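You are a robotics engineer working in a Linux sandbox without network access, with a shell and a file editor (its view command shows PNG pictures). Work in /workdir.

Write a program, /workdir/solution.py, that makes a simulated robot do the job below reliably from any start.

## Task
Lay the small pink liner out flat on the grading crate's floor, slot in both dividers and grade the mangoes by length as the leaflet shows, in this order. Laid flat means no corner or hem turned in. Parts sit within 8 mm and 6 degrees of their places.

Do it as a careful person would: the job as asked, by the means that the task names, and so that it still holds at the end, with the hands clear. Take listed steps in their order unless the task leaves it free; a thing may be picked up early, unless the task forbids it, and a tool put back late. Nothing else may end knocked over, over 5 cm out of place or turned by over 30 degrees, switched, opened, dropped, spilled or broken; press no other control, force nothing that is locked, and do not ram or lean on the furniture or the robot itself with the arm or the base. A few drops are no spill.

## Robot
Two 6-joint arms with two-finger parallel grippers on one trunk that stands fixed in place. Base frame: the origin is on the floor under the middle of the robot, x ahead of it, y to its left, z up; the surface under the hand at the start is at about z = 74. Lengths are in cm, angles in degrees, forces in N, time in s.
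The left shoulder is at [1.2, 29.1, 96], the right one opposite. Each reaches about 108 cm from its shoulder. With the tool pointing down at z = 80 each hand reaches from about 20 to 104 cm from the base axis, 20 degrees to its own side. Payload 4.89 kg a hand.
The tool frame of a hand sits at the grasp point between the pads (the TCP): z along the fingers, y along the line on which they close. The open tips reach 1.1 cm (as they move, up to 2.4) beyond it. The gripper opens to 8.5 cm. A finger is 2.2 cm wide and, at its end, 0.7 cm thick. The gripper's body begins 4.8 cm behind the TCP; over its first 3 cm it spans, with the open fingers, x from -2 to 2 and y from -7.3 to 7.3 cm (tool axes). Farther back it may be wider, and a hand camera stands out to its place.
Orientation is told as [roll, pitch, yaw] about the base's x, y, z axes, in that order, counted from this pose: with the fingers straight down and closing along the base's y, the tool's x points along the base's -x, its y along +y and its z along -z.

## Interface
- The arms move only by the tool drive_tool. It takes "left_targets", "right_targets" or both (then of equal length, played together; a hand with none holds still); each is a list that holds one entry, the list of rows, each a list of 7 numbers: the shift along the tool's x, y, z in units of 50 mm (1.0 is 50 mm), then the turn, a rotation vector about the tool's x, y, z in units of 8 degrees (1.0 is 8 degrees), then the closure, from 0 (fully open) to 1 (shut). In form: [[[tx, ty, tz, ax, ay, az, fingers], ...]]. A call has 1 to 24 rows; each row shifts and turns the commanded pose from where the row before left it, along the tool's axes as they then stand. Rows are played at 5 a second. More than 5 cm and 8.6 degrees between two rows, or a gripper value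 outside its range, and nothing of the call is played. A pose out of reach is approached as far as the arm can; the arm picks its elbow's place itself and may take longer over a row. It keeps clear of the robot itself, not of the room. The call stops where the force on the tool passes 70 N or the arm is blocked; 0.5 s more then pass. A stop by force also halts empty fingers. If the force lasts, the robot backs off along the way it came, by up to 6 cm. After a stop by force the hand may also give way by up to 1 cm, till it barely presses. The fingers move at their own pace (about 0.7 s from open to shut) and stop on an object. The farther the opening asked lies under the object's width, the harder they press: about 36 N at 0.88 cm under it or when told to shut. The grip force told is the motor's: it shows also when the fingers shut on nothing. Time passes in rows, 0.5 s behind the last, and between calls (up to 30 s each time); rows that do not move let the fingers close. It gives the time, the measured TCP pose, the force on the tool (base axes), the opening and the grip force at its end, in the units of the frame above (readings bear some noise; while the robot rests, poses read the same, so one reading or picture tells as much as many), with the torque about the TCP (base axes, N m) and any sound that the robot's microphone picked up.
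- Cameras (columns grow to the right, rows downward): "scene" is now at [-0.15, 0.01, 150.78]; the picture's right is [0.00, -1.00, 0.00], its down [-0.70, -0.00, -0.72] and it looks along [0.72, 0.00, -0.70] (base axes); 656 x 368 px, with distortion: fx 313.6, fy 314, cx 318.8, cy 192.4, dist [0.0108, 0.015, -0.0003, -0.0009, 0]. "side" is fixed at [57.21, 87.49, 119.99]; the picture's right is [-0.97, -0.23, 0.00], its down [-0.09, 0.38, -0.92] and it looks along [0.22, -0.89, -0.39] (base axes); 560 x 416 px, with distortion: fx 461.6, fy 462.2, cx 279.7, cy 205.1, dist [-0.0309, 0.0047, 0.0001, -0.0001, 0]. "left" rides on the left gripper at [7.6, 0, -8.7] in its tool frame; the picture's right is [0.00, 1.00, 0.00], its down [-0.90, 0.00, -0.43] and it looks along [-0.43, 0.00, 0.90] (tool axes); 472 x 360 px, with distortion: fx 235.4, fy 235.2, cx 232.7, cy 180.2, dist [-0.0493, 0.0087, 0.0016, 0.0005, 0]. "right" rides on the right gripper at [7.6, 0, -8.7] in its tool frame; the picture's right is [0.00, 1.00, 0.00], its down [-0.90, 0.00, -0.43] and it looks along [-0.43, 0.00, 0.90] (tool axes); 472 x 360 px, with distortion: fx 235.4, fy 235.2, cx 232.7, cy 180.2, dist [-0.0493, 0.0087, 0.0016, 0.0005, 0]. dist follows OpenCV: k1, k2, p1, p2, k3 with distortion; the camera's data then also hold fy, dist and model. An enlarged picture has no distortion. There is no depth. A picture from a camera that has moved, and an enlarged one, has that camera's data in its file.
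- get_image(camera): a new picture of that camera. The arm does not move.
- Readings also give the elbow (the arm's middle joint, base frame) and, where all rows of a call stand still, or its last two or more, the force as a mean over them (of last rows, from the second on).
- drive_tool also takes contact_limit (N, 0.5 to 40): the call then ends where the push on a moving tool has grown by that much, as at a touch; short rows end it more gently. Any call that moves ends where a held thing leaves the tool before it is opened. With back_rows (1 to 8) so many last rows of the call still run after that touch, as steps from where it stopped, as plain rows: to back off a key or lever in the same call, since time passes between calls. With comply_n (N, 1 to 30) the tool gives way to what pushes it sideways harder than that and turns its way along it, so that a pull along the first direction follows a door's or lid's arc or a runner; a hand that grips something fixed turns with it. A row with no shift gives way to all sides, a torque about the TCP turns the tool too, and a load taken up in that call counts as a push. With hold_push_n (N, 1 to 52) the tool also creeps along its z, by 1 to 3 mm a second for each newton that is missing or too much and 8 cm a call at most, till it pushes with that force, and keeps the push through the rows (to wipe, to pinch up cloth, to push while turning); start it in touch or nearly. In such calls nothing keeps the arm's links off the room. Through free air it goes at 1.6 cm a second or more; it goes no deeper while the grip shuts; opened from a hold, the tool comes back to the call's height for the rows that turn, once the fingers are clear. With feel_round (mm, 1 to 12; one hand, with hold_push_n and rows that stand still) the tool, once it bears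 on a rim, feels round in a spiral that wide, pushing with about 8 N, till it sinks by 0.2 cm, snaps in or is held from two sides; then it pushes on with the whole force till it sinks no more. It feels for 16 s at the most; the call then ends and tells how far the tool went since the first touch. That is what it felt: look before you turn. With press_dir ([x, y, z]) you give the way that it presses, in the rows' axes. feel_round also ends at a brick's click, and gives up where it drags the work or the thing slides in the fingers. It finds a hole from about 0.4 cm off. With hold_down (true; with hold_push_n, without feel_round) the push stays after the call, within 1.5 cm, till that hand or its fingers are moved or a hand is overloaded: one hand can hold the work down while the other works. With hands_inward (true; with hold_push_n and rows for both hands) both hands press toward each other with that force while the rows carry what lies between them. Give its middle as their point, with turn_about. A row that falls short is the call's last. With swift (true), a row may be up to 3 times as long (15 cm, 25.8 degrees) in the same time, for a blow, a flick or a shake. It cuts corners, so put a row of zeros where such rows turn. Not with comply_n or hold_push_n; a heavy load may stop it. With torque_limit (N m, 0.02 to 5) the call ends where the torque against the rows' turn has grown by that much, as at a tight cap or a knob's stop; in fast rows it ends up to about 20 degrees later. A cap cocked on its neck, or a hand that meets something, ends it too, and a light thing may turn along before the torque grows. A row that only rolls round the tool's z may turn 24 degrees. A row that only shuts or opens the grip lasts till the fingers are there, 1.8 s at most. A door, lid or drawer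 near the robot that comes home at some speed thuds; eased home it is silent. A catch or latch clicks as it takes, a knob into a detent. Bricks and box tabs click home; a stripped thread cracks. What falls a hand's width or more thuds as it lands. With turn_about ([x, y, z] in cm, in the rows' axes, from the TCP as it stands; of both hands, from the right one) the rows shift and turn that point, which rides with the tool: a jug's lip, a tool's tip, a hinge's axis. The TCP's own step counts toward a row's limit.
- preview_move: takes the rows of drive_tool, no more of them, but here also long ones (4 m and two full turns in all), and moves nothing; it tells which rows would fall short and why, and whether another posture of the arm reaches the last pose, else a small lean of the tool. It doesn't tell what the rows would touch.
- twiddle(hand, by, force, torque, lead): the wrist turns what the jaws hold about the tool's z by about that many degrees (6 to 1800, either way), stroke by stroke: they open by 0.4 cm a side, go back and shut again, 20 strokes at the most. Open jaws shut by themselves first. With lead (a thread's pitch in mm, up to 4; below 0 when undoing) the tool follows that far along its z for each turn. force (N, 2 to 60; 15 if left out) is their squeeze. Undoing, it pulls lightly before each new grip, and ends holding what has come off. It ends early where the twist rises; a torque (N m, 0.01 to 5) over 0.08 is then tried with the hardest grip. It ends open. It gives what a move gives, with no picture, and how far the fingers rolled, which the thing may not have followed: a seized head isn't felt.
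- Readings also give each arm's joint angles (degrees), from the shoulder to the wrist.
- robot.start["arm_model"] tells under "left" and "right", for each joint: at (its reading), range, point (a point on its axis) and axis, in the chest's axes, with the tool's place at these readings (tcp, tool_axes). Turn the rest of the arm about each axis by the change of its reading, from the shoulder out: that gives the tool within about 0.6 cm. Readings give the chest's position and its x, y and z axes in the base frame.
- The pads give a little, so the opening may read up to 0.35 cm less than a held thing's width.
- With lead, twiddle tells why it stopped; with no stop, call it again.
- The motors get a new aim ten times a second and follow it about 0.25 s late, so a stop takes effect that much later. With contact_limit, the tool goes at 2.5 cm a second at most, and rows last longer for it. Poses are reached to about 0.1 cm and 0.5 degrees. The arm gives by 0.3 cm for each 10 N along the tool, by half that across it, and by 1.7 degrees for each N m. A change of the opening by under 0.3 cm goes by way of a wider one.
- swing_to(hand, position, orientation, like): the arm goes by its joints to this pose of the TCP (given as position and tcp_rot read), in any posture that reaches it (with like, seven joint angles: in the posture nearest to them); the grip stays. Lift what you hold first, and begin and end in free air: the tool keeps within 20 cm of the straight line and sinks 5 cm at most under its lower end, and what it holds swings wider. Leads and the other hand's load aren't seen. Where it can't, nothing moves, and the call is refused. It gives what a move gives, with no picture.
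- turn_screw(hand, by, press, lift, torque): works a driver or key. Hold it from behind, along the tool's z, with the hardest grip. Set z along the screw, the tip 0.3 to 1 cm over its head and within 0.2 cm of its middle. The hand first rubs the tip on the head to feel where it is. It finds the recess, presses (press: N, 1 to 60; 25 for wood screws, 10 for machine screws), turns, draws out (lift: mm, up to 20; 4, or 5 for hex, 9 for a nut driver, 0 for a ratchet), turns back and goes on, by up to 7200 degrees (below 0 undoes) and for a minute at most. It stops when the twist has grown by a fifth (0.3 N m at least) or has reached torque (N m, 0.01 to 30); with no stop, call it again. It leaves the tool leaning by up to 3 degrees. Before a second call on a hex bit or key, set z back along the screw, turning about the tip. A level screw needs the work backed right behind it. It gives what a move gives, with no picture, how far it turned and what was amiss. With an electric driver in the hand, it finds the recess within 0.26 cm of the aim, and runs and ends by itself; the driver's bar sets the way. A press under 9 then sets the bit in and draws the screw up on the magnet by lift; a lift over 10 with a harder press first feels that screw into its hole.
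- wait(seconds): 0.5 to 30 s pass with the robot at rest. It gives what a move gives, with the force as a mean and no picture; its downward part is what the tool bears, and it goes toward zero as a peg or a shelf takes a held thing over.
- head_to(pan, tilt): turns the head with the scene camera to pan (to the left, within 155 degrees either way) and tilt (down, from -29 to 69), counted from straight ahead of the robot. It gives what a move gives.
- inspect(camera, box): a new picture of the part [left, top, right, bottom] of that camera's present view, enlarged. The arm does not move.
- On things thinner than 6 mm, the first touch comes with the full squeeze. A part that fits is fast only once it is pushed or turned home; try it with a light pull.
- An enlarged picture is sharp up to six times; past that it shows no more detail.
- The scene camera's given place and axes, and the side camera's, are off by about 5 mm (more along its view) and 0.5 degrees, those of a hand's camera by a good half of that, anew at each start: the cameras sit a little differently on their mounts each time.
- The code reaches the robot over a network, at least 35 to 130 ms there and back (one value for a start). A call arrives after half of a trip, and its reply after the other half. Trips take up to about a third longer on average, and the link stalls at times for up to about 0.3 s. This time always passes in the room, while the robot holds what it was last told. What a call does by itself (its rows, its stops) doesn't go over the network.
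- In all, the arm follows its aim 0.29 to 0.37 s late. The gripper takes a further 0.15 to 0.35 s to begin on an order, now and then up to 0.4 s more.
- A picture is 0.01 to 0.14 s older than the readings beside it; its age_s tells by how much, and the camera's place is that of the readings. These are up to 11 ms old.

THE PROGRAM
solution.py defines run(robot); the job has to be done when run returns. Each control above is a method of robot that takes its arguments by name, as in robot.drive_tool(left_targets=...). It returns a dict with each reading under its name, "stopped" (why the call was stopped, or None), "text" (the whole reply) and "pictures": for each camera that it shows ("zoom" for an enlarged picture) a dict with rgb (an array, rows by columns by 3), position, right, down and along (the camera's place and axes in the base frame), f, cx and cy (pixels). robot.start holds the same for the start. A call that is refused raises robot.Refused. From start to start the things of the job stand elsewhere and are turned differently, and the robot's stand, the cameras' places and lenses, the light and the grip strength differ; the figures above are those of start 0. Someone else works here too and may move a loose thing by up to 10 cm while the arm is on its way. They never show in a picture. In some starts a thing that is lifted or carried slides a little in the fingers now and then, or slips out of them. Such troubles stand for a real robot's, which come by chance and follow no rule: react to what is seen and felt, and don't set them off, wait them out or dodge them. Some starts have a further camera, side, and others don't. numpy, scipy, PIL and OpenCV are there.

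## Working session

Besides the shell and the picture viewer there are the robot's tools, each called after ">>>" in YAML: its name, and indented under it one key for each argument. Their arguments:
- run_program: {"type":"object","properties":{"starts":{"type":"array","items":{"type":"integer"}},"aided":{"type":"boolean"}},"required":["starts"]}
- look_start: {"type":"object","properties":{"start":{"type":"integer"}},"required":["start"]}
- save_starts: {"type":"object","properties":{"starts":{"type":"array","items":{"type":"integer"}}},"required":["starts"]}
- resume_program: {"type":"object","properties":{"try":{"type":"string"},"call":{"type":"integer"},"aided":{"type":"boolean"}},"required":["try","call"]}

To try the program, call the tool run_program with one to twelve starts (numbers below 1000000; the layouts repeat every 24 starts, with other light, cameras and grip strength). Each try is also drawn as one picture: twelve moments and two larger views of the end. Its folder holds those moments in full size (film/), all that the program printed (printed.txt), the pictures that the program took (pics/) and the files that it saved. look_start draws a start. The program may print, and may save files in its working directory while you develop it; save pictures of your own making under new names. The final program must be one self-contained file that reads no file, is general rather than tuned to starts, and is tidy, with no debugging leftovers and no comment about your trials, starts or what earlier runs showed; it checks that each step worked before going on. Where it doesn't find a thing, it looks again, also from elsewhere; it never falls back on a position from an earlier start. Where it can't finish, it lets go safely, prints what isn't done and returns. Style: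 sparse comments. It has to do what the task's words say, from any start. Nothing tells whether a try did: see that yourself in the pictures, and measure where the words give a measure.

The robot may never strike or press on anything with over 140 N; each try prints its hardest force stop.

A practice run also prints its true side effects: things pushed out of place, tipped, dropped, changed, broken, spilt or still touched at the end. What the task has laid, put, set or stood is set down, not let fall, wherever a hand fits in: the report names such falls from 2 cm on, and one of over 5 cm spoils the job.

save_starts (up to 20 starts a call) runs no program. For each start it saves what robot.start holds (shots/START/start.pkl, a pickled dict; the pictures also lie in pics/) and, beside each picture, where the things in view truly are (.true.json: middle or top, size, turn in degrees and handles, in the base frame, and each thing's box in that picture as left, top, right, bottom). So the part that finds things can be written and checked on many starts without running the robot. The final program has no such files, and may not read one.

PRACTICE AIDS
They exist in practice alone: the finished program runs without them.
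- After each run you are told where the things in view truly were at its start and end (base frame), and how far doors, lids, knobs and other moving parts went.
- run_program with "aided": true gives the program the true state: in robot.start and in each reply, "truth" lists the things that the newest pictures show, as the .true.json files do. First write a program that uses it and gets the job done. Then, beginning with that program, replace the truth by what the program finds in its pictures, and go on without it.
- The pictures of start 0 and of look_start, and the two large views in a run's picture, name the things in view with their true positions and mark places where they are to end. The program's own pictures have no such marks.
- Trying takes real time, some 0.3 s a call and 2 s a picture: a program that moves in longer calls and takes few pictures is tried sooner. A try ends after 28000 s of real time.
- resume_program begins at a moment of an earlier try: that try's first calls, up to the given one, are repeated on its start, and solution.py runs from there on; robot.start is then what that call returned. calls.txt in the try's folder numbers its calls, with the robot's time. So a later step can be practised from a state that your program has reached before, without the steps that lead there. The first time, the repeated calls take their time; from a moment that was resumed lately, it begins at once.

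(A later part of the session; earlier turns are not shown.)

View /workdir/dev/sheet0.png

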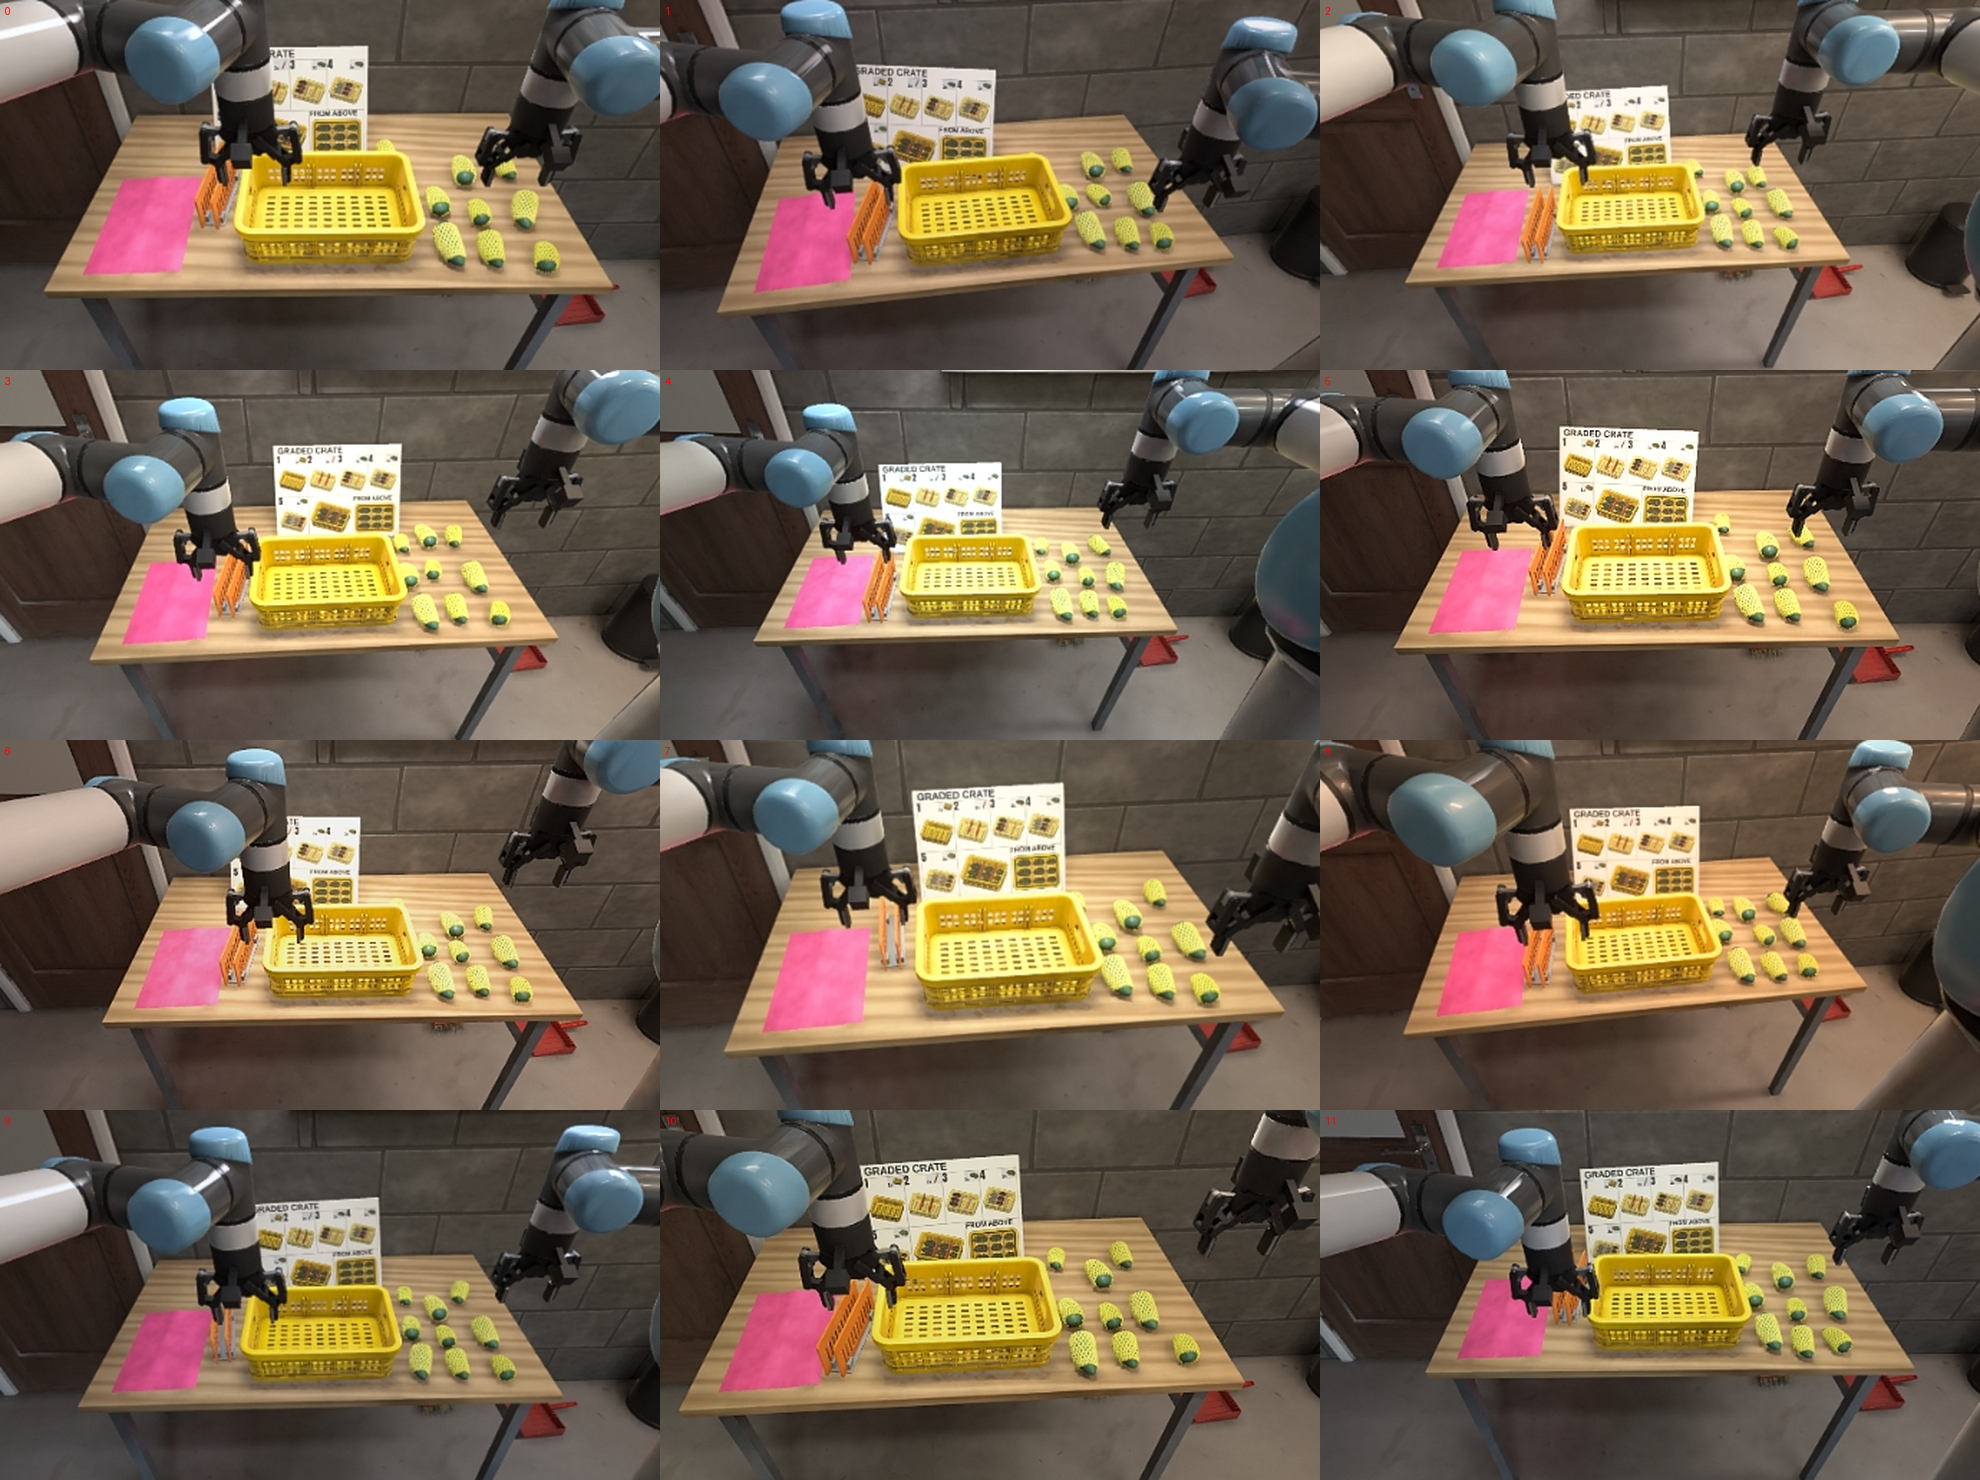

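View /workdir/dev/sheet1.png

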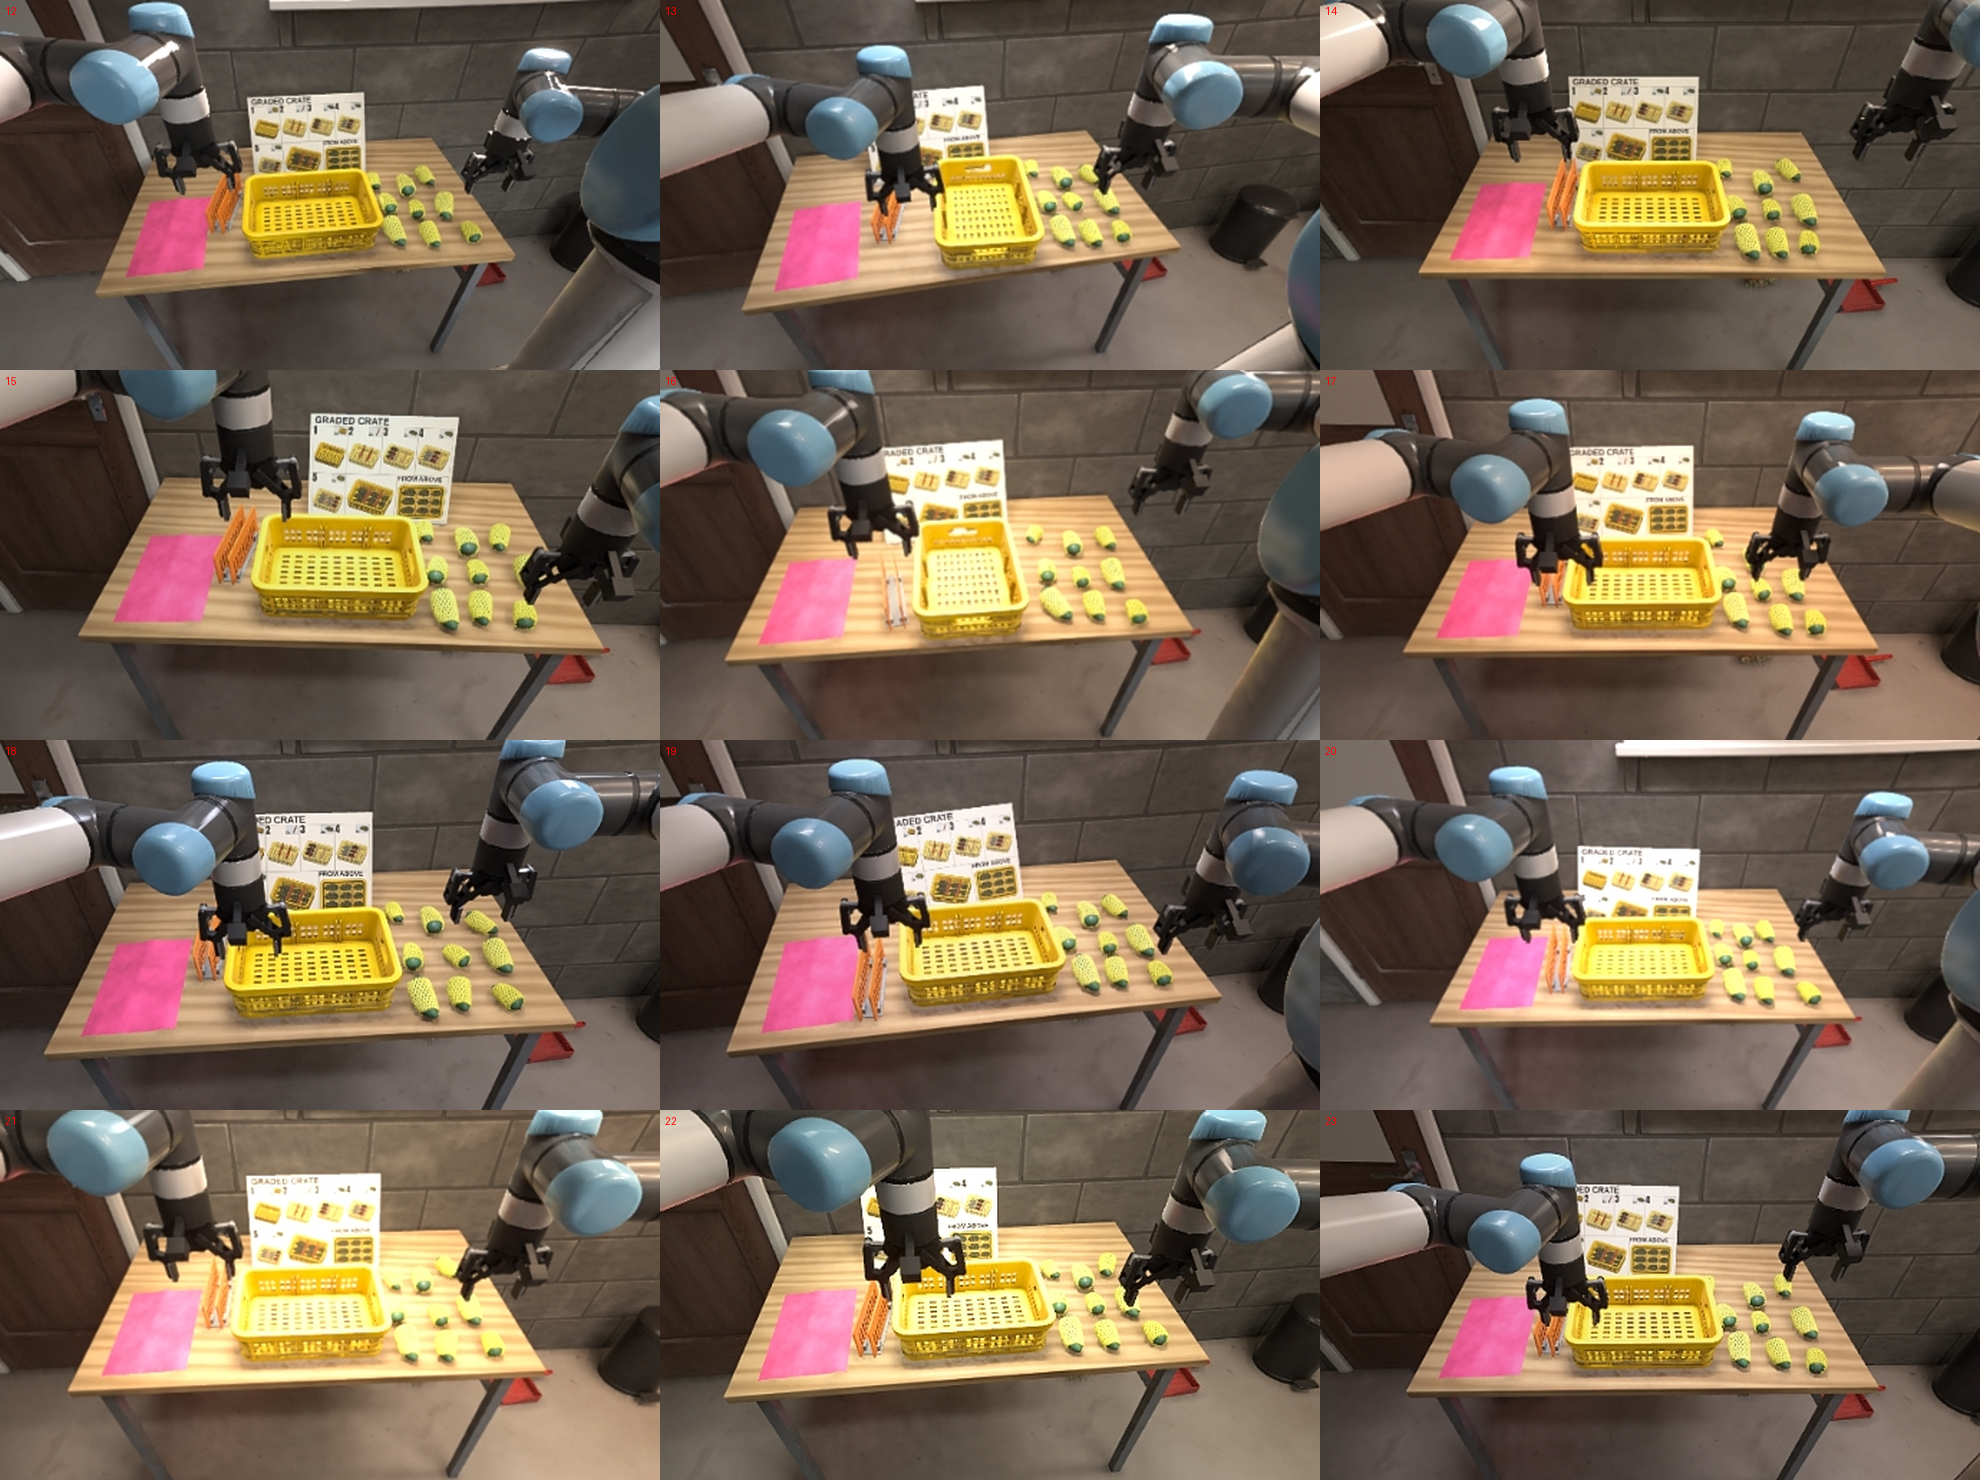

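```bash
cd /workdir; cat > dev/base.py <<'E'
import numpy as np
import cv2
from scipy.spatial.transform import Rotation as Rot

R0 = np.diag([-1.0, 1.0, -1.0])

def rot(roll=0.0, pitch=0.0, yaw=0.0):
    return Rot.from_euler('xyz', [roll, pitch, yaw], degrees=True).as_matrix() @ R0

class Bot:
    def __init__(self, robot):
        self.r = robot
        self.last = robot.start
        self.grip = {h: float(np.clip(1 - robot.start[h + '_gripper_width'] / 8.5, 0, 1)) for h in ('left', 'right')}
    def pose(self, h):
        return np.array(self.last[h + '_position'], float), rot(*self.last[h + '_tcp_rot'])
    def rows(self, h, way, step=4.0, turn=7.5):
        p, R = self.pose(h)
        g = self.grip[h]
        out = []
        for w in way:
            q = p if w[0] is None else np.array(w[0], float)
            Q = R if w[1] is None else w[1]
            g = g if len(w) < 3 or w[2] is None else w[2]
            rv = Rot.from_matrix(R.T @ Q).as_rotvec()
            n = max(1, int(np.ceil(max(np.linalg.norm(q - p) / step, np.degrees(np.linalg.norm(rv)) / turn))))
            if len(w) > 3: n = max(n, w[3])
            d = (q - p) / n
            for i in range(n):
                out.append([*(R.T @ d / 5), *(np.degrees(rv) / n / 8), g])
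                R = R @ Rot.from_rotvec(rv / n).as_matrix()
            p = q
        return [[float(v) for v in r] for r in out]
    def go(self, step=4.0, turn=7.5, left=None, right=None, **kw):
        rows = {h: self.rows(h, w, step, turn) for h, w in (('left', left), ('right', right)) if w}
        n = max(len(r) for r in rows.values())
        for h, r in rows.items():
            r += [[0.0] * 6 + [r[-1][6]]] * (n - len(r))
        for i in range(0, n, 24):
            self.last = self.r.drive_tool(**{h + '_targets': [r[i:i + 24]] for h, r in rows.items()}, **kw)
            for h, r in rows.items():
                self.grip[h] = r[i:i + 24][-1][6]
            if self.last['stopped']:
                break
        return self.last
E
cat dev/base.py > solution.py; cat >> solution.py <<'E'

def run(robot):
    b = Bot(robot)
    r = b.go(left=[([65, 35, 105], rot())], right=[([65, -40, 105], rot())])
    print(r['text']); print(r.keys()); print(list(r['pictures']))
    r = robot.get_image(camera='scene')
    print(r['text']); print(r.keys()); print(list(r['pictures']))
    robot.inspect(camera='scene', box=[255, 65, 365, 150])
    robot.inspect(camera='scene', box=[250, 130, 400, 230])
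    r = b.go(left=[([85, 3, 102], rot(0, -35, 0))])
    print(r['text'])
    r = robot.get_image(camera='left')
    r = robot.inspect(camera='left', box=[100, 60, 372, 300])
    print(r['text'], {k: v for k, v in r['pictures']['zoom'].items() if k != 'rgb'}, r['pictures']['zoom']['rgb'].shape)
    r = b.go(left=[([76, -3, 105], rot(0, 25, 0))])
    print(r['text'])
    r = robot.get_image(camera='left')
    r = b.go(left=[([85, 24, 100], rot(0, 25, 0))], right=[([85, -40, 105], rot(0, 25, 0))])
    r = robot.get_image(camera='left')
    r = robot.get_image(camera='right')
    print(r['text'])
E
```

```text
(no output)
```

>>> run_program:
  starts: [0]
  aided: true

```text
start 0: the program ran to its end; ended at 10 s after 12 calls; force stops 0; side effects: none; picture: runs/003_start0/film.png
truly, at the start (base frame, cm): small pink liner middle [80.0, 40.5, 74.1], its own corners [[63.9, 29.5, 74.0], [96.8, 30.7, 74.0], [96.1, 51.5, 74.0], [63.1, 50.4, 74.0]], 100% lying open; grading crate's floor top [79.0, -3.0, 74.8], turned -90.0 degrees; crate divider middle [88.2, 25.7, 79.1], turned -6.0 degrees; crate divider middle [87.8, 22.1, 79.1], turned -6.0 degrees; long netted mango middle [69.4, -30.0, 76.5], turned 7.0 degrees; long netted mango middle [96.4, -39.7, 76.5], turned 174.0 degrees; long netted mango middle [80.7, -50.7, 76.5], turned -21.0 degrees; medium netted mango middle [84.3, -30.4, 76.3], turned -176.0 degrees; medium netted mango middle [68.1, -39.0, 76.3], turned -3.0 degrees; medium netted mango middle [98.2, -51.1, 76.3], turned 7.0 degrees; short netted mango middle [105.5, -20.4, 76.1], turned 14.0 degrees; short netted mango middle [80.2, -39.7, 76.1], turned 180.0 degrees; short netted mango middle [65.8, -50.4, 76.1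], turned 164.0 degrees; grading crate middle [79.0, -3.0, 79.5], turned -90.0 degrees
truly, at the end (base frame, cm): small pink liner middle [80.0, 40.5, 74.1], its own corners [[63.9, 29.5, 74.0], [96.8, 30.7, 74.0], [96.1, 51.5, 74.0], [63.1, 50.4, 74.0]], 100% lying open; grading crate's floor top [79.0, -3.0, 74.8], turned -90.0 degrees; crate divider middle [88.2, 25.7, 79.1], turned -6.0 degrees; crate divider middle [87.8, 22.1, 79.1], turned -6.0 degrees; long netted mango middle [69.4, -30.0, 76.5], turned 7.0 degrees; long netted mango middle [96.4, -39.7, 76.5], turned 174.0 degrees; long netted mango middle [80.7, -50.7, 76.5], turned -21.0 degrees; medium netted mango middle [84.3, -30.4, 76.3], turned -176.0 degrees; medium netted mango middle [68.1, -39.0, 76.3], turned -3.0 degrees; medium netted mango middle [98.2, -51.1, 76.3], turned 7.0 degrees; short netted mango middle [105.5, -20.4, 76.1], turned 14.0 degrees; short netted mango middle [80.2, -39.7, 76.1], turned 180.0 degrees; short netted mango middle [65.8, -50.4, 76.1], turned 164.0 degrees; grading crate middle [79.0, -3.0, 79.5], turned -90.0 degrees; divider holder middle [88.0, 23.9, 75.1], turned -6.0 degrees; grading leaflet middle [112.8, 6.5, 87.3], turned -89.0 degrees
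', 'left_gripper_width', 'left_gripper_force', 'left_joint angles', 'left_elbow', 'right_position', 'right_tcp_rot', 'right_force', 'right_ft_torque', 'right_gripper_width', 'right_gripper_force', 'right_joint angles', 'right_elbow', "left joints allow a turn about the tool's z of", "right joints allow a turn about the tool's z of", 'chest position', 'chest axes', 'head pan, tilt', 'truth', 'pictures'])
[]
taken
dict_keys(['stopped', 'text', 'taken', 'truth', 'pictures'])
['scene']
time_s: 5.4
left_position: [84.86, 3.0, 101.93]
left_tcp_rot: [0.1, -34.8, 0.2]
left_force: [0.7, 0.1, 0.6]
left_ft_torque: [0.01, 0.0, 0.02]
left_gripper_width: 8.54
left_gripper_force: 0.1
left_joint angles: [20.8, 42.4, 0.0, 63.8, 139.2, 101.9, 17.5]
left_elbow: [32.66, 30.99, 127.36]
right_position: [65.02, -40.0, 104.9]
right_tcp_rot: [0.0, 0.0, 0.0]
right_force: [-0.1, -0.6, -0.3]
right_ft_torque: [-0.02, 0.05, 0.04]
right_gripper_width: 8.52
right_gripper_force: 0.0
right_joint angles: [-11.1, 12.5, 0.0, 89.8, 102.4, 90.0, -11.2]
right_elbow: [15.27, -42.93, 137.6]
left joints allow a turn about the tool's z of: [190.0, -150.0]
chest position: [0.01, 0.01, 95.99]
chest axes: [[1.0, -0.0001, 0.0], [0.0001, 1.0, 0.0001], [0.0, -0.0001, 1.0]]
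head pan, tilt: [0.0, 44.1]
1.45 times; it has an f, cx and cy of its own {'position': array([ 73.72,   3.01, 104.65]), 'right': array([-0.0035,  1.    ,  0.0016]), 'down': array([4.947e-01, 3.000e-04, 8.691e-01]), 'along': array([ 0.8691,  0.0038, -0.4947]), 'f': 340.4, 'cx': 231.1, 'cy': 179.5, 'age_s': 0.05} (357, 472, 3)
time_s: 7.8
left_position: [78.96, -0.82, 103.84]
left_tcp_rot: [0.1, 3.6, -0.1]
left_force: [-0.1, 0.8, -0.3]
left_ft_torque: [0.0, -0.01, 0.02]
left_gripper_width: 8.54
left_gripper_force: 0.1
left_joint angles: [20.9, 64.4, 0.0, 4.3, 65.4, 88.8, 20.8]
left_elbow: [41.77, 27.66, 114.28]
left hand out of reach, approached as far as the arm can: row 6 (row 6: joint 3 at its end (1 is at the shoulder); short by 1.1 cm and 6.0 degrees)
right_position: [65.03, -40.02, 104.9]
right_tcp_rot: [0.0, 0.0, 0.0]
right_force: [0.9, 0.6, 0.4]
right_ft_torque: [0.02, 0.03, 0.0]
right_gripper_width: 8.52
right_gripper_force: 0.1
right_joint angles: [-11.2, 12.5, 0.0, 89.8, 102.4, 90.0, -11.2]
right_elbow: [15.27, -42.93, 137.6]
left joints allow a turn about the tool's z of: [190.0, -150.0]
chest position: [0.02, 0.02, 95.99]
chest axes: [[1.0, 0.0, -0.0001], [0.0, 1.0, 0.0], [0.0001, 0.0, 1.0]]
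head pan, tilt: [0.0, 44.1]
taken
```

```bash
cd /workdir; ls -R runs/003_start0; cat runs/003_start0/calls.txt; head -30 runs/003_start0/printed.txt
```

```text
runs/003_start0:
calls.txt
film
film.png
pics
printed.txt
solution.py

runs/003_start0/film:
00_0s.png
01_0s.png
02_2s.png
03_2s.png
04_2s.png
05_2s.png
06_8s.png
07_8s.png
08_8s.png
09_8s.png
10_10s.png
11_10s.png

runs/003_start0/pics:
000_left.json
000_left.png
000_right.json
000_right.png
000_scene.json
000_scene.png
000_side.json
000_side.png
002_scene.json
002_scene.png
003_zoom.json
003_zoom.png
004_zoom.json
004_zoom.png
006_left.json
006_left.png
007_zoom.json
007_zoom.png
010_left.json
010_left.png
012_left.json
012_left.png
013_right.json
013_right.png
1 2.2 s drive_tool
2 2.3 s get_image
3 2.4 s inspect
4 2.6 s inspect
5 5.4 s drive_tool
6 5.5 s get_image
7 5.6 s inspect
8 7.8 s drive_tool
9 7.9 s get_image
10 9.3 s drive_tool
11 9.4 s get_image
12 9.5 s get_image
time_s: 2.2
left_position: [65.1, 35.02, 104.92]
left_tcp_rot: [-0.2, 0.0, 0.0]
left_force: [0.6, 0.2, -0.2]
left_ft_torque: [-0.03, 0.0, 0.03]
left_gripper_width: 8.54
left_gripper_force: 0.0
left_joint angles: [-6.3, 13.1, 0.0, 89.0, 102.1, 89.8, -6.3]
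left_elbow: [15.54, 42.53, 137.43]
right_position: [65.03, -39.98, 104.91]
right_tcp_rot: [0.0, 0.0, 0.0]
right_force: [-0.5, -0.4, 0.2]
right_ft_torque: [0.0, -0.02, 0.02]
right_gripper_width: 8.52
right_gripper_force: 0.0
right_joint angles: [-11.2, 12.5, 0.0, 89.8, 102.4, 90.0, -11.2]
right_elbow: [15.27, -42.93, 137.6]
left joints allow a turn about the tool's z of: [160.0, -180.0]
right joints allow a turn about the tool's z of: [180.0, -160.0]
chest position: [0.01, 0.03, 95.99]
chest axes: [[1.0, 0.0001, 0.0], [-0.0001, 1.0, 0.0], [0.0, 0.0, 1.0]]
head pan, tilt: [0.0, 44.1]
dict_keys(['stopped', 'text', 'time_s', 'left_position', 'left_tcp_rot', 'left_force', 'left_ft_torque', 'left_gripper_width', 'left_gripper_force', 'left_joint angles', 'left_elbow', 'right_position', 'right_tcp_rot', 'right_force', 'right_ft_torque', 'right_gripper_width', 'right_gripper_force', 'right_joint angles', 'right_elbow', "left joints allow a turn about the tool's z of", "right joints allow a turn about the tool's z of", 'chest position', 'chest axes', 'head pan, tilt', 'truth', 'pictures'])
[]
taken
dict_keys(['stopped', 'text', 'taken', 'truth', 'pictures'])
['scene']
time_s: 5.4
left_position: [84.86, 3.0, 101.93]
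left_tcp_rot: [0.1, -34.8, 0.2]
```

```bash
cd /workdir; cat > dev/mont.py <<'E'
import sys
from PIL import Image, ImageDraw
# usage: mont.py out cols scale files... (suffix :r to rotate by 180)
out,cols,sc=sys.argv[1],int(sys.argv[2]),float(sys.argv[3])
ims=[]
for f in sys.argv[4:]:
    r=f.endswith(':r'); f=f[:-2] if r else f
    im=Image.open(f).convert('RGB')
    if r: im=im.rotate(180)
    im=im.resize((int(im.width*sc),int(im.height*sc)),Image.LANCZOS)
    ImageDraw.Draw(im).text((3,3),'/'.join(f.split('/')[-3:]),fill='red')
    ims.append(im)
w=max(i.width for i in ims);h=max(i.height for i in ims)
W=Image.new('RGB',(w*cols,h*((len(ims)+cols-1)//cols)))
for k,i in enumerate(ims): W.paste(i,((k%cols)*w,(k//cols)*h))
W.save(out)
E
P=runs/003_start0/pics; python3 dev/mont.py dev/m.png 2 1.7 $P/003_zoom.png $P/007_zoom.png:r $P/004_zoom.png $P/010_left.png:r $P/012_left.png:r $P/013_right.png:r
```

```text
(no output)
```

View /workdir/dev/m.png

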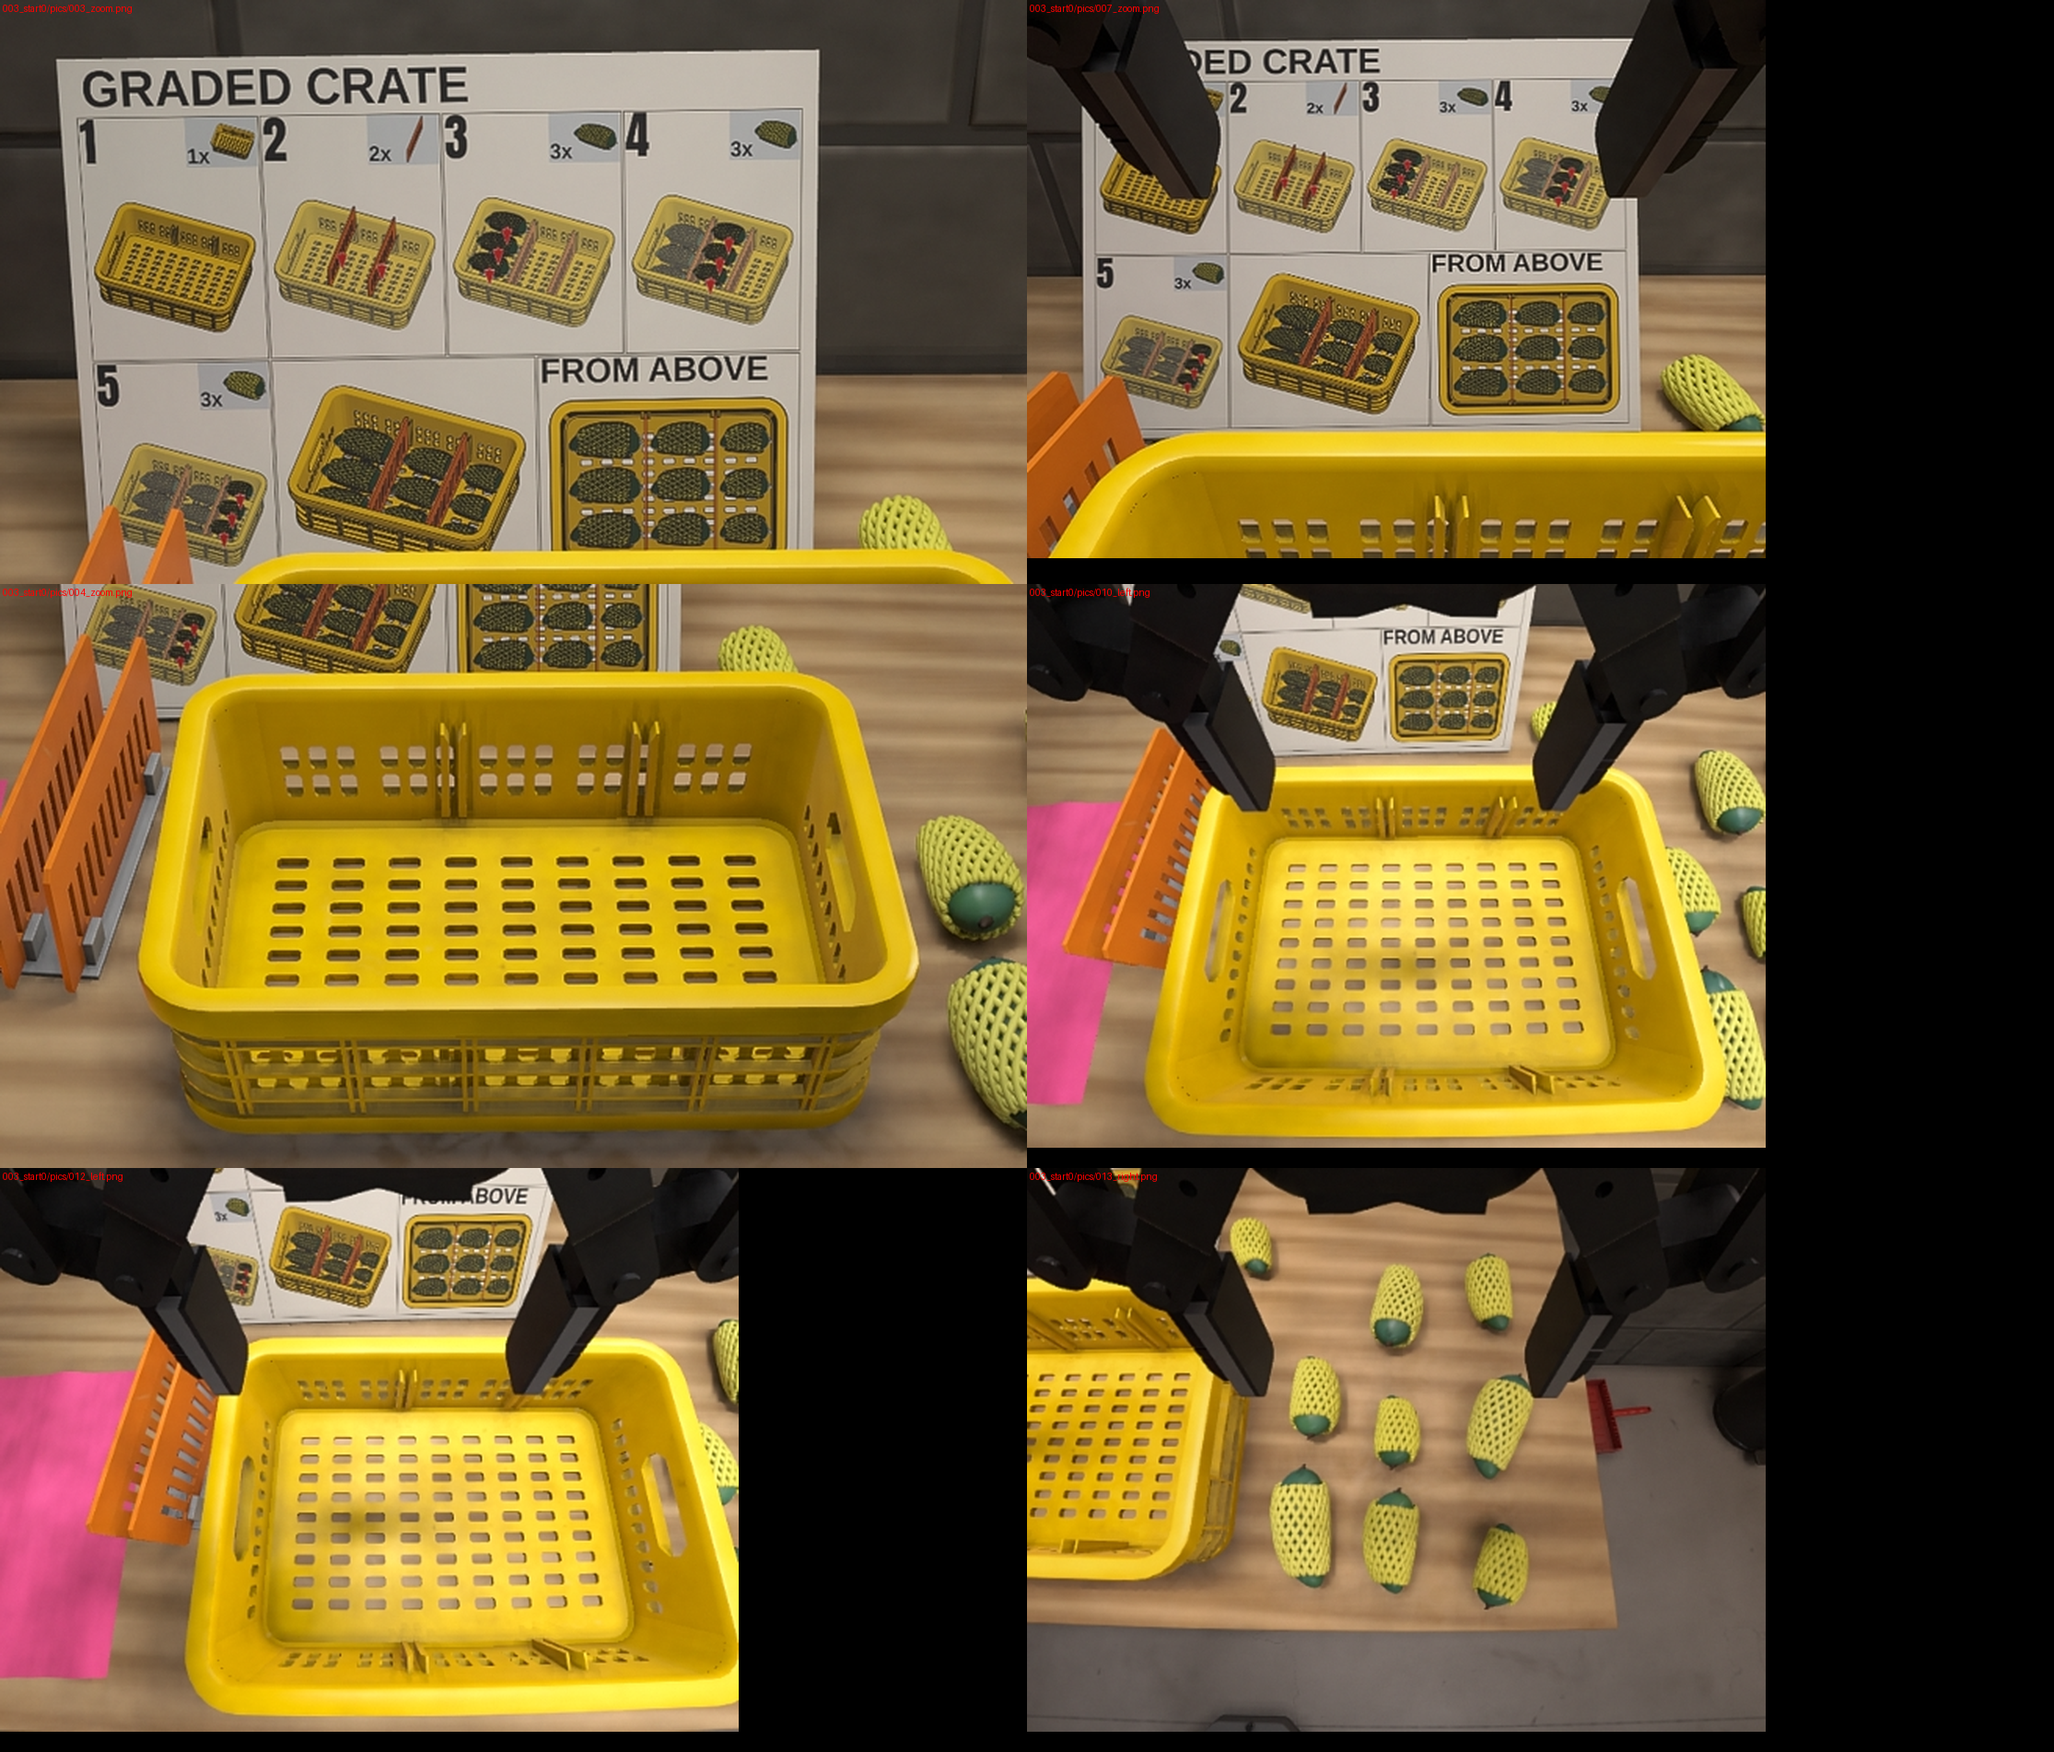

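```bash
cd /workdir; cat >> dev/base.py <<'E'

def project(pic, P):
    d = np.asarray(P, float) - pic['position']
    c = np.stack([d @ pic['right'], d @ pic['down'], d @ pic['along']], -1)
    x, y = c[..., 0] / c[..., 2], c[..., 1] / c[..., 2]
    k1, k2, p1, p2, k3 = pic.get('dist', np.zeros(5))
    r2 = x * x + y * y
    k = 1 + r2 * (k1 + r2 * (k2 + r2 * k3))
    x, y = x * k + 2 * p1 * x * y + p2 * (r2 + 2 * x * x), y * k + p1 * (r2 + 2 * y * y) + 2 * p2 * x * y
    return np.stack([pic['f'] * x + pic['cx'], pic.get('fy', pic['f']) * y + pic['cy']], -1)

def zoom(robot, cam, pic, pts):
    uv = project(pic, pts)
    lo, hi = uv.min(0), uv.max(0)
    h, w = pic['rgb'].shape[:2]
    box = [int(max(0, lo[0])), int(max(0, lo[1])), int(min(w, hi[0] + 1)), int(min(h, hi[1] + 1))]
    return robot.inspect(camera=cam, box=box)['pictures']['zoom']

def brief(r, h):
    return ' '.join(f"{k}={r.get(h + '_' + k)}" for k in ('position', 'tcp_rot', 'force', 'gripper_width', 'gripper_force')) + f" t={r.get('time_s')} stopped={r['stopped']} " + ' | '.join(l for l in r['text'].split('\n') if not l.startswith(('left_', 'right_', 'chest', 'head', 'time_s', 'left joints', 'right joints')))
E
cat dev/base.py > solution.py; cat >> solution.py <<'E'

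def run(robot):
    b = Bot(robot)
    r = b.go(left=[([88, 0, 98], rot(0, -25, 0))], right=[([55, -45, 105], rot())])
    p = robot.get_image(camera='left')['pictures']['left']
    zoom(robot, 'left', p, [[107, 3, 74], [107, -11, 74], [113, 3, 86], [113, -11, 86]])
    zoom(robot, 'left', p, [[107, 14, 74], [107, 0, 74], [113, 14, 86], [113, 0, 86]])
    r = b.go(left=[([70, 40, 100], rot(0, 0, 0))])
    r = b.go(left=[([66, 40, 78], rot(0, 0, 0), 0.6)])
    print(brief(r, 'left'))
    r = b.go(step=0.5, left=[([66, 40, 74.5], rot(0, 0, 0), 0.6)], contact_limit=3)
    print(brief(r, 'left'))
    robot.get_image(camera='left')
    r = b.go(left=[(None, None, 0.6, 4), (None, None, 1.0, 8)], hold_push_n=5)
    print(brief(r, 'left'))
    robot.get_image(camera='left')
    p, R = b.pose('left')
    for z in (80, 90, 100, 112):
        r = b.go(step=2, left=[([p[0] + (z - 76) * 0.4, p[1], z], None)])
        print(brief(r, 'left'))
        robot.get_image(camera='side')
        robot.get_image(camera='scene')
        print([t for t in r['truth'] if 'liner' in t['name']] if isinstance(r['truth'], list) else r['truth'])
    r = robot.wait(seconds=2)
    robot.get_image(camera='side')
    robot.get_image(camera='scene')
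    robot.get_image(camera='left')
E
```

```text
(no output)
```

>>> run_program:
  starts: [0]
  aided: true

```text
start 0: the program ran to its end; ended at 26 s after 26 calls; force stops 0; side effects: grade liner is still touched; picture: runs/004_start0/film.png
truly, at the start (base frame, cm): small pink liner middle [80.0, 40.5, 74.1], its own corners [[63.9, 29.5, 74.0], [96.8, 30.7, 74.0], [96.1, 51.5, 74.0], [63.1, 50.4, 74.0]], 100% lying open; grading crate's floor top [79.0, -3.0, 74.8], turned -90.0 degrees; crate divider middle [88.2, 25.7, 79.1], turned -6.0 degrees; crate divider middle [87.8, 22.1, 79.1], turned -6.0 degrees; long netted mango middle [69.4, -30.0, 76.5], turned 7.0 degrees; long netted mango middle [96.4, -39.7, 76.5], turned 174.0 degrees; long netted mango middle [80.7, -50.7, 76.5], turned -21.0 degrees; medium netted mango middle [84.3, -30.4, 76.3], turned -176.0 degrees; medium netted mango middle [68.1, -39.0, 76.3], turned -3.0 degrees; medium netted mango middle [98.2, -51.1, 76.3], turned 7.0 degrees; short netted mango middle [105.5, -20.4, 76.1], turned 14.0 degrees; short netted mango middle [80.2, -39.7, 76.1], turned 180.0 degrees; short netted mango middle [65.8, -50.4, 76.1], turned 164.0 degrees; grading crate middle [79.0, -3.0, 79.5], turned -90.0 degrees
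truly, at the end (base frame, cm): small pink liner middle [93.9, 39.3, 111.4], its own corners [[77.3, 31.2, 108.4], [109.0, 28.3, 116.5], [110.9, 47.6, 109.3], [78.1, 48.8, 107.5]], 92% lying open; grading crate's floor top [79.0, -3.0, 74.8], turned -90.0 degrees; crate divider middle [88.2, 25.7, 79.1], turned -6.0 degrees; crate divider middle [87.8, 22.1, 79.1], turned -6.0 degrees; long netted mango middle [69.4, -30.0, 76.5], turned 7.0 degrees; long netted mango middle [96.4, -39.7, 76.5], turned 174.0 degrees; long netted mango middle [80.7, -50.7, 76.5], turned -21.0 degrees; medium netted mango middle [84.3, -30.4, 76.3], turned -176.0 degrees; medium netted mango middle [68.1, -39.0, 76.3], turned -3.0 degrees; medium netted mango middle [98.2, -51.1, 76.3], turned 7.0 degrees; short netted mango middle [105.5, -20.4, 76.1], turned 14.0 degrees; short netted mango middle [80.2, -39.7, 76.1], turned 180.0 degrees; short netted mango middle [65.8, -50.4, 76.1], turned 164.0 degrees; divider holder middle [88.0, 23.9, 75.1], turned -6.0 degrees
position=[65.9, 39.89, 77.99] tcp_rot=[-0.1, -0.2, 0.2] force=[-0.1, -0.2, 0.5] gripper_width=3.4 gripper_force=0.1 t=8.2 stopped=None 
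position=[66.0, 39.95, 76.41] tcp_rot=[0.0, -0.1, 0.2] force=[0.7, 0.6, 1.2] gripper_width=3.4 gripper_force=0.2 t=9.9 stopped=stopped in row 6 (left hand): the force on the tool changed by as much as was asked; the commanded pose now lies on the row's line, as far along as the tool got stopped in row 6 (left hand): the force on the tool changed by as much as was asked; the commanded pose now lies on the row's line, as far along as the tool got
position=[66.03, 39.97, 76.49] tcp_rot=[0.1, 0.0, 0.1] force=[0.2, 0.2, 5.1] gripper_width=0.16 gripper_force=31.2 t=14.4 stopped=None 
position=[67.51, 39.97, 79.72] tcp_rot=[0.0, 0.1, 0.1] force=[-0.6, -0.4, 0.5] gripper_width=0.16 gripper_force=31.2 t=15.8 stopped=None 
[{'name': 'small pink liner', 'centre': [80.9, 39.4, 79.1], 'corners': [[64.4, 31.3, 76.1], [96.0, 28.4, 84.3], [98.0, 47.7, 77.0], [65.1, 48.9, 75.3]], 'top_z': 84.3, 'own_corners': [[64.4, 31.3, 76.1], [96.0, 28.4, 84.3], [98.0, 47.7, 77.0], [65.1, 48.9, 75.3]], 'lies_open': 0.92}]
position=[71.68, 40.08, 89.94] tcp_rot=[0.0, 0.1, 0.1] force=[0.3, -0.5, 0.0] gripper_width=0.16 gripper_force=31.6 t=18.1 stopped=None 
[{'name': 'small pink liner', 'centre': [85.1, 39.5, 89.3], 'corners': [[68.5, 31.4, 86.5], [100.2, 28.5, 94.4], [102.1, 47.8, 87.1], [69.3, 49.0, 85.4]], 'top_z': 94.4, 'own_corners': [[68.5, 31.4, 86.5], [100.2, 28.5, 94.4], [102.1, 47.8, 87.1], [69.3, 49.0, 85.4]], 'lies_open': 0.91}]
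position=[75.68, 39.9, 100.01] tcp_rot=[0.0, 0.1, 0.1] force=[0.0, 0.6, 0.0] gripper_width=0.16 gripper_force=31.1 t=20.3 stopped=None 
[{'name': 'small pink liner', 'centre': [89.1, 39.3, 99.4], 'corners': [[72.5, 31.2, 96.5], [104.2, 28.3, 104.5], [106.1, 47.6, 97.3], [73.3, 48.8, 95.5]], 'top_z': 104.5, 'own_corners': [[72.5, 31.2, 96.5], [104.2, 28.3, 104.5], [106.1, 47.6, 97.3], [73.3, 48.8, 95.5]], 'lies_open': 0.92}]
position=[80.47, 39.9, 111.98] tcp_rot=[0.0, 0.1, 0.1] force=[0.0, 0.0, 0.3] gripper_width=0.16 gripper_force=31.1 t=22.8 stopped=None 
[{'name': 'small pink liner', 'centre': [93.9, 39.3, 111.4], 'corners': [[77.3, 31.2, 108.5], [109.0, 28.3, 116.5], [110.9, 47.6, 109.2], [78.1, 48.8, 107.5]], 'top_z': 116.5, 'own_corners': [[77.3, 31.2, 108.5], [109.0, 28.3, 116.5], [110.9, 47.6, 109.2], [78.1, 48.8, 107.5]], 'lies_open': 0.91}]
```

```bash
cd /workdir; P=runs/004_start0/pics; ls $P | grep png | tr '\n' ' '; Z=($(ls $P/*zoom.png)); python3 dev/mont.py dev/m.png 2 2 ${Z[0]}:r ${Z[1]}:r; S=($(ls $P/*side.png)); C=($(ls $P/*scene.png)); L=($(ls $P/*left.png)); python3 dev/mont.py dev/m2.png 3 1 ${L[2]}:r ${L[3]}:r ${L[4]}:r ${S[1]} ${S[2]} ${S[3]} ${C[1]} ${C[2]} ${C[3]}
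```

```text
000_left.png 000_right.png 000_scene.png 000_side.png 002_left.png 003_zoom.png 004_zoom.png 009_left.png 012_left.png 014_side.png 015_scene.png 017_side.png 018_scene.png 020_side.png 021_scene.png 023_side.png 024_scene.png 026_side.png 027_scene.png 028_left.png 
```

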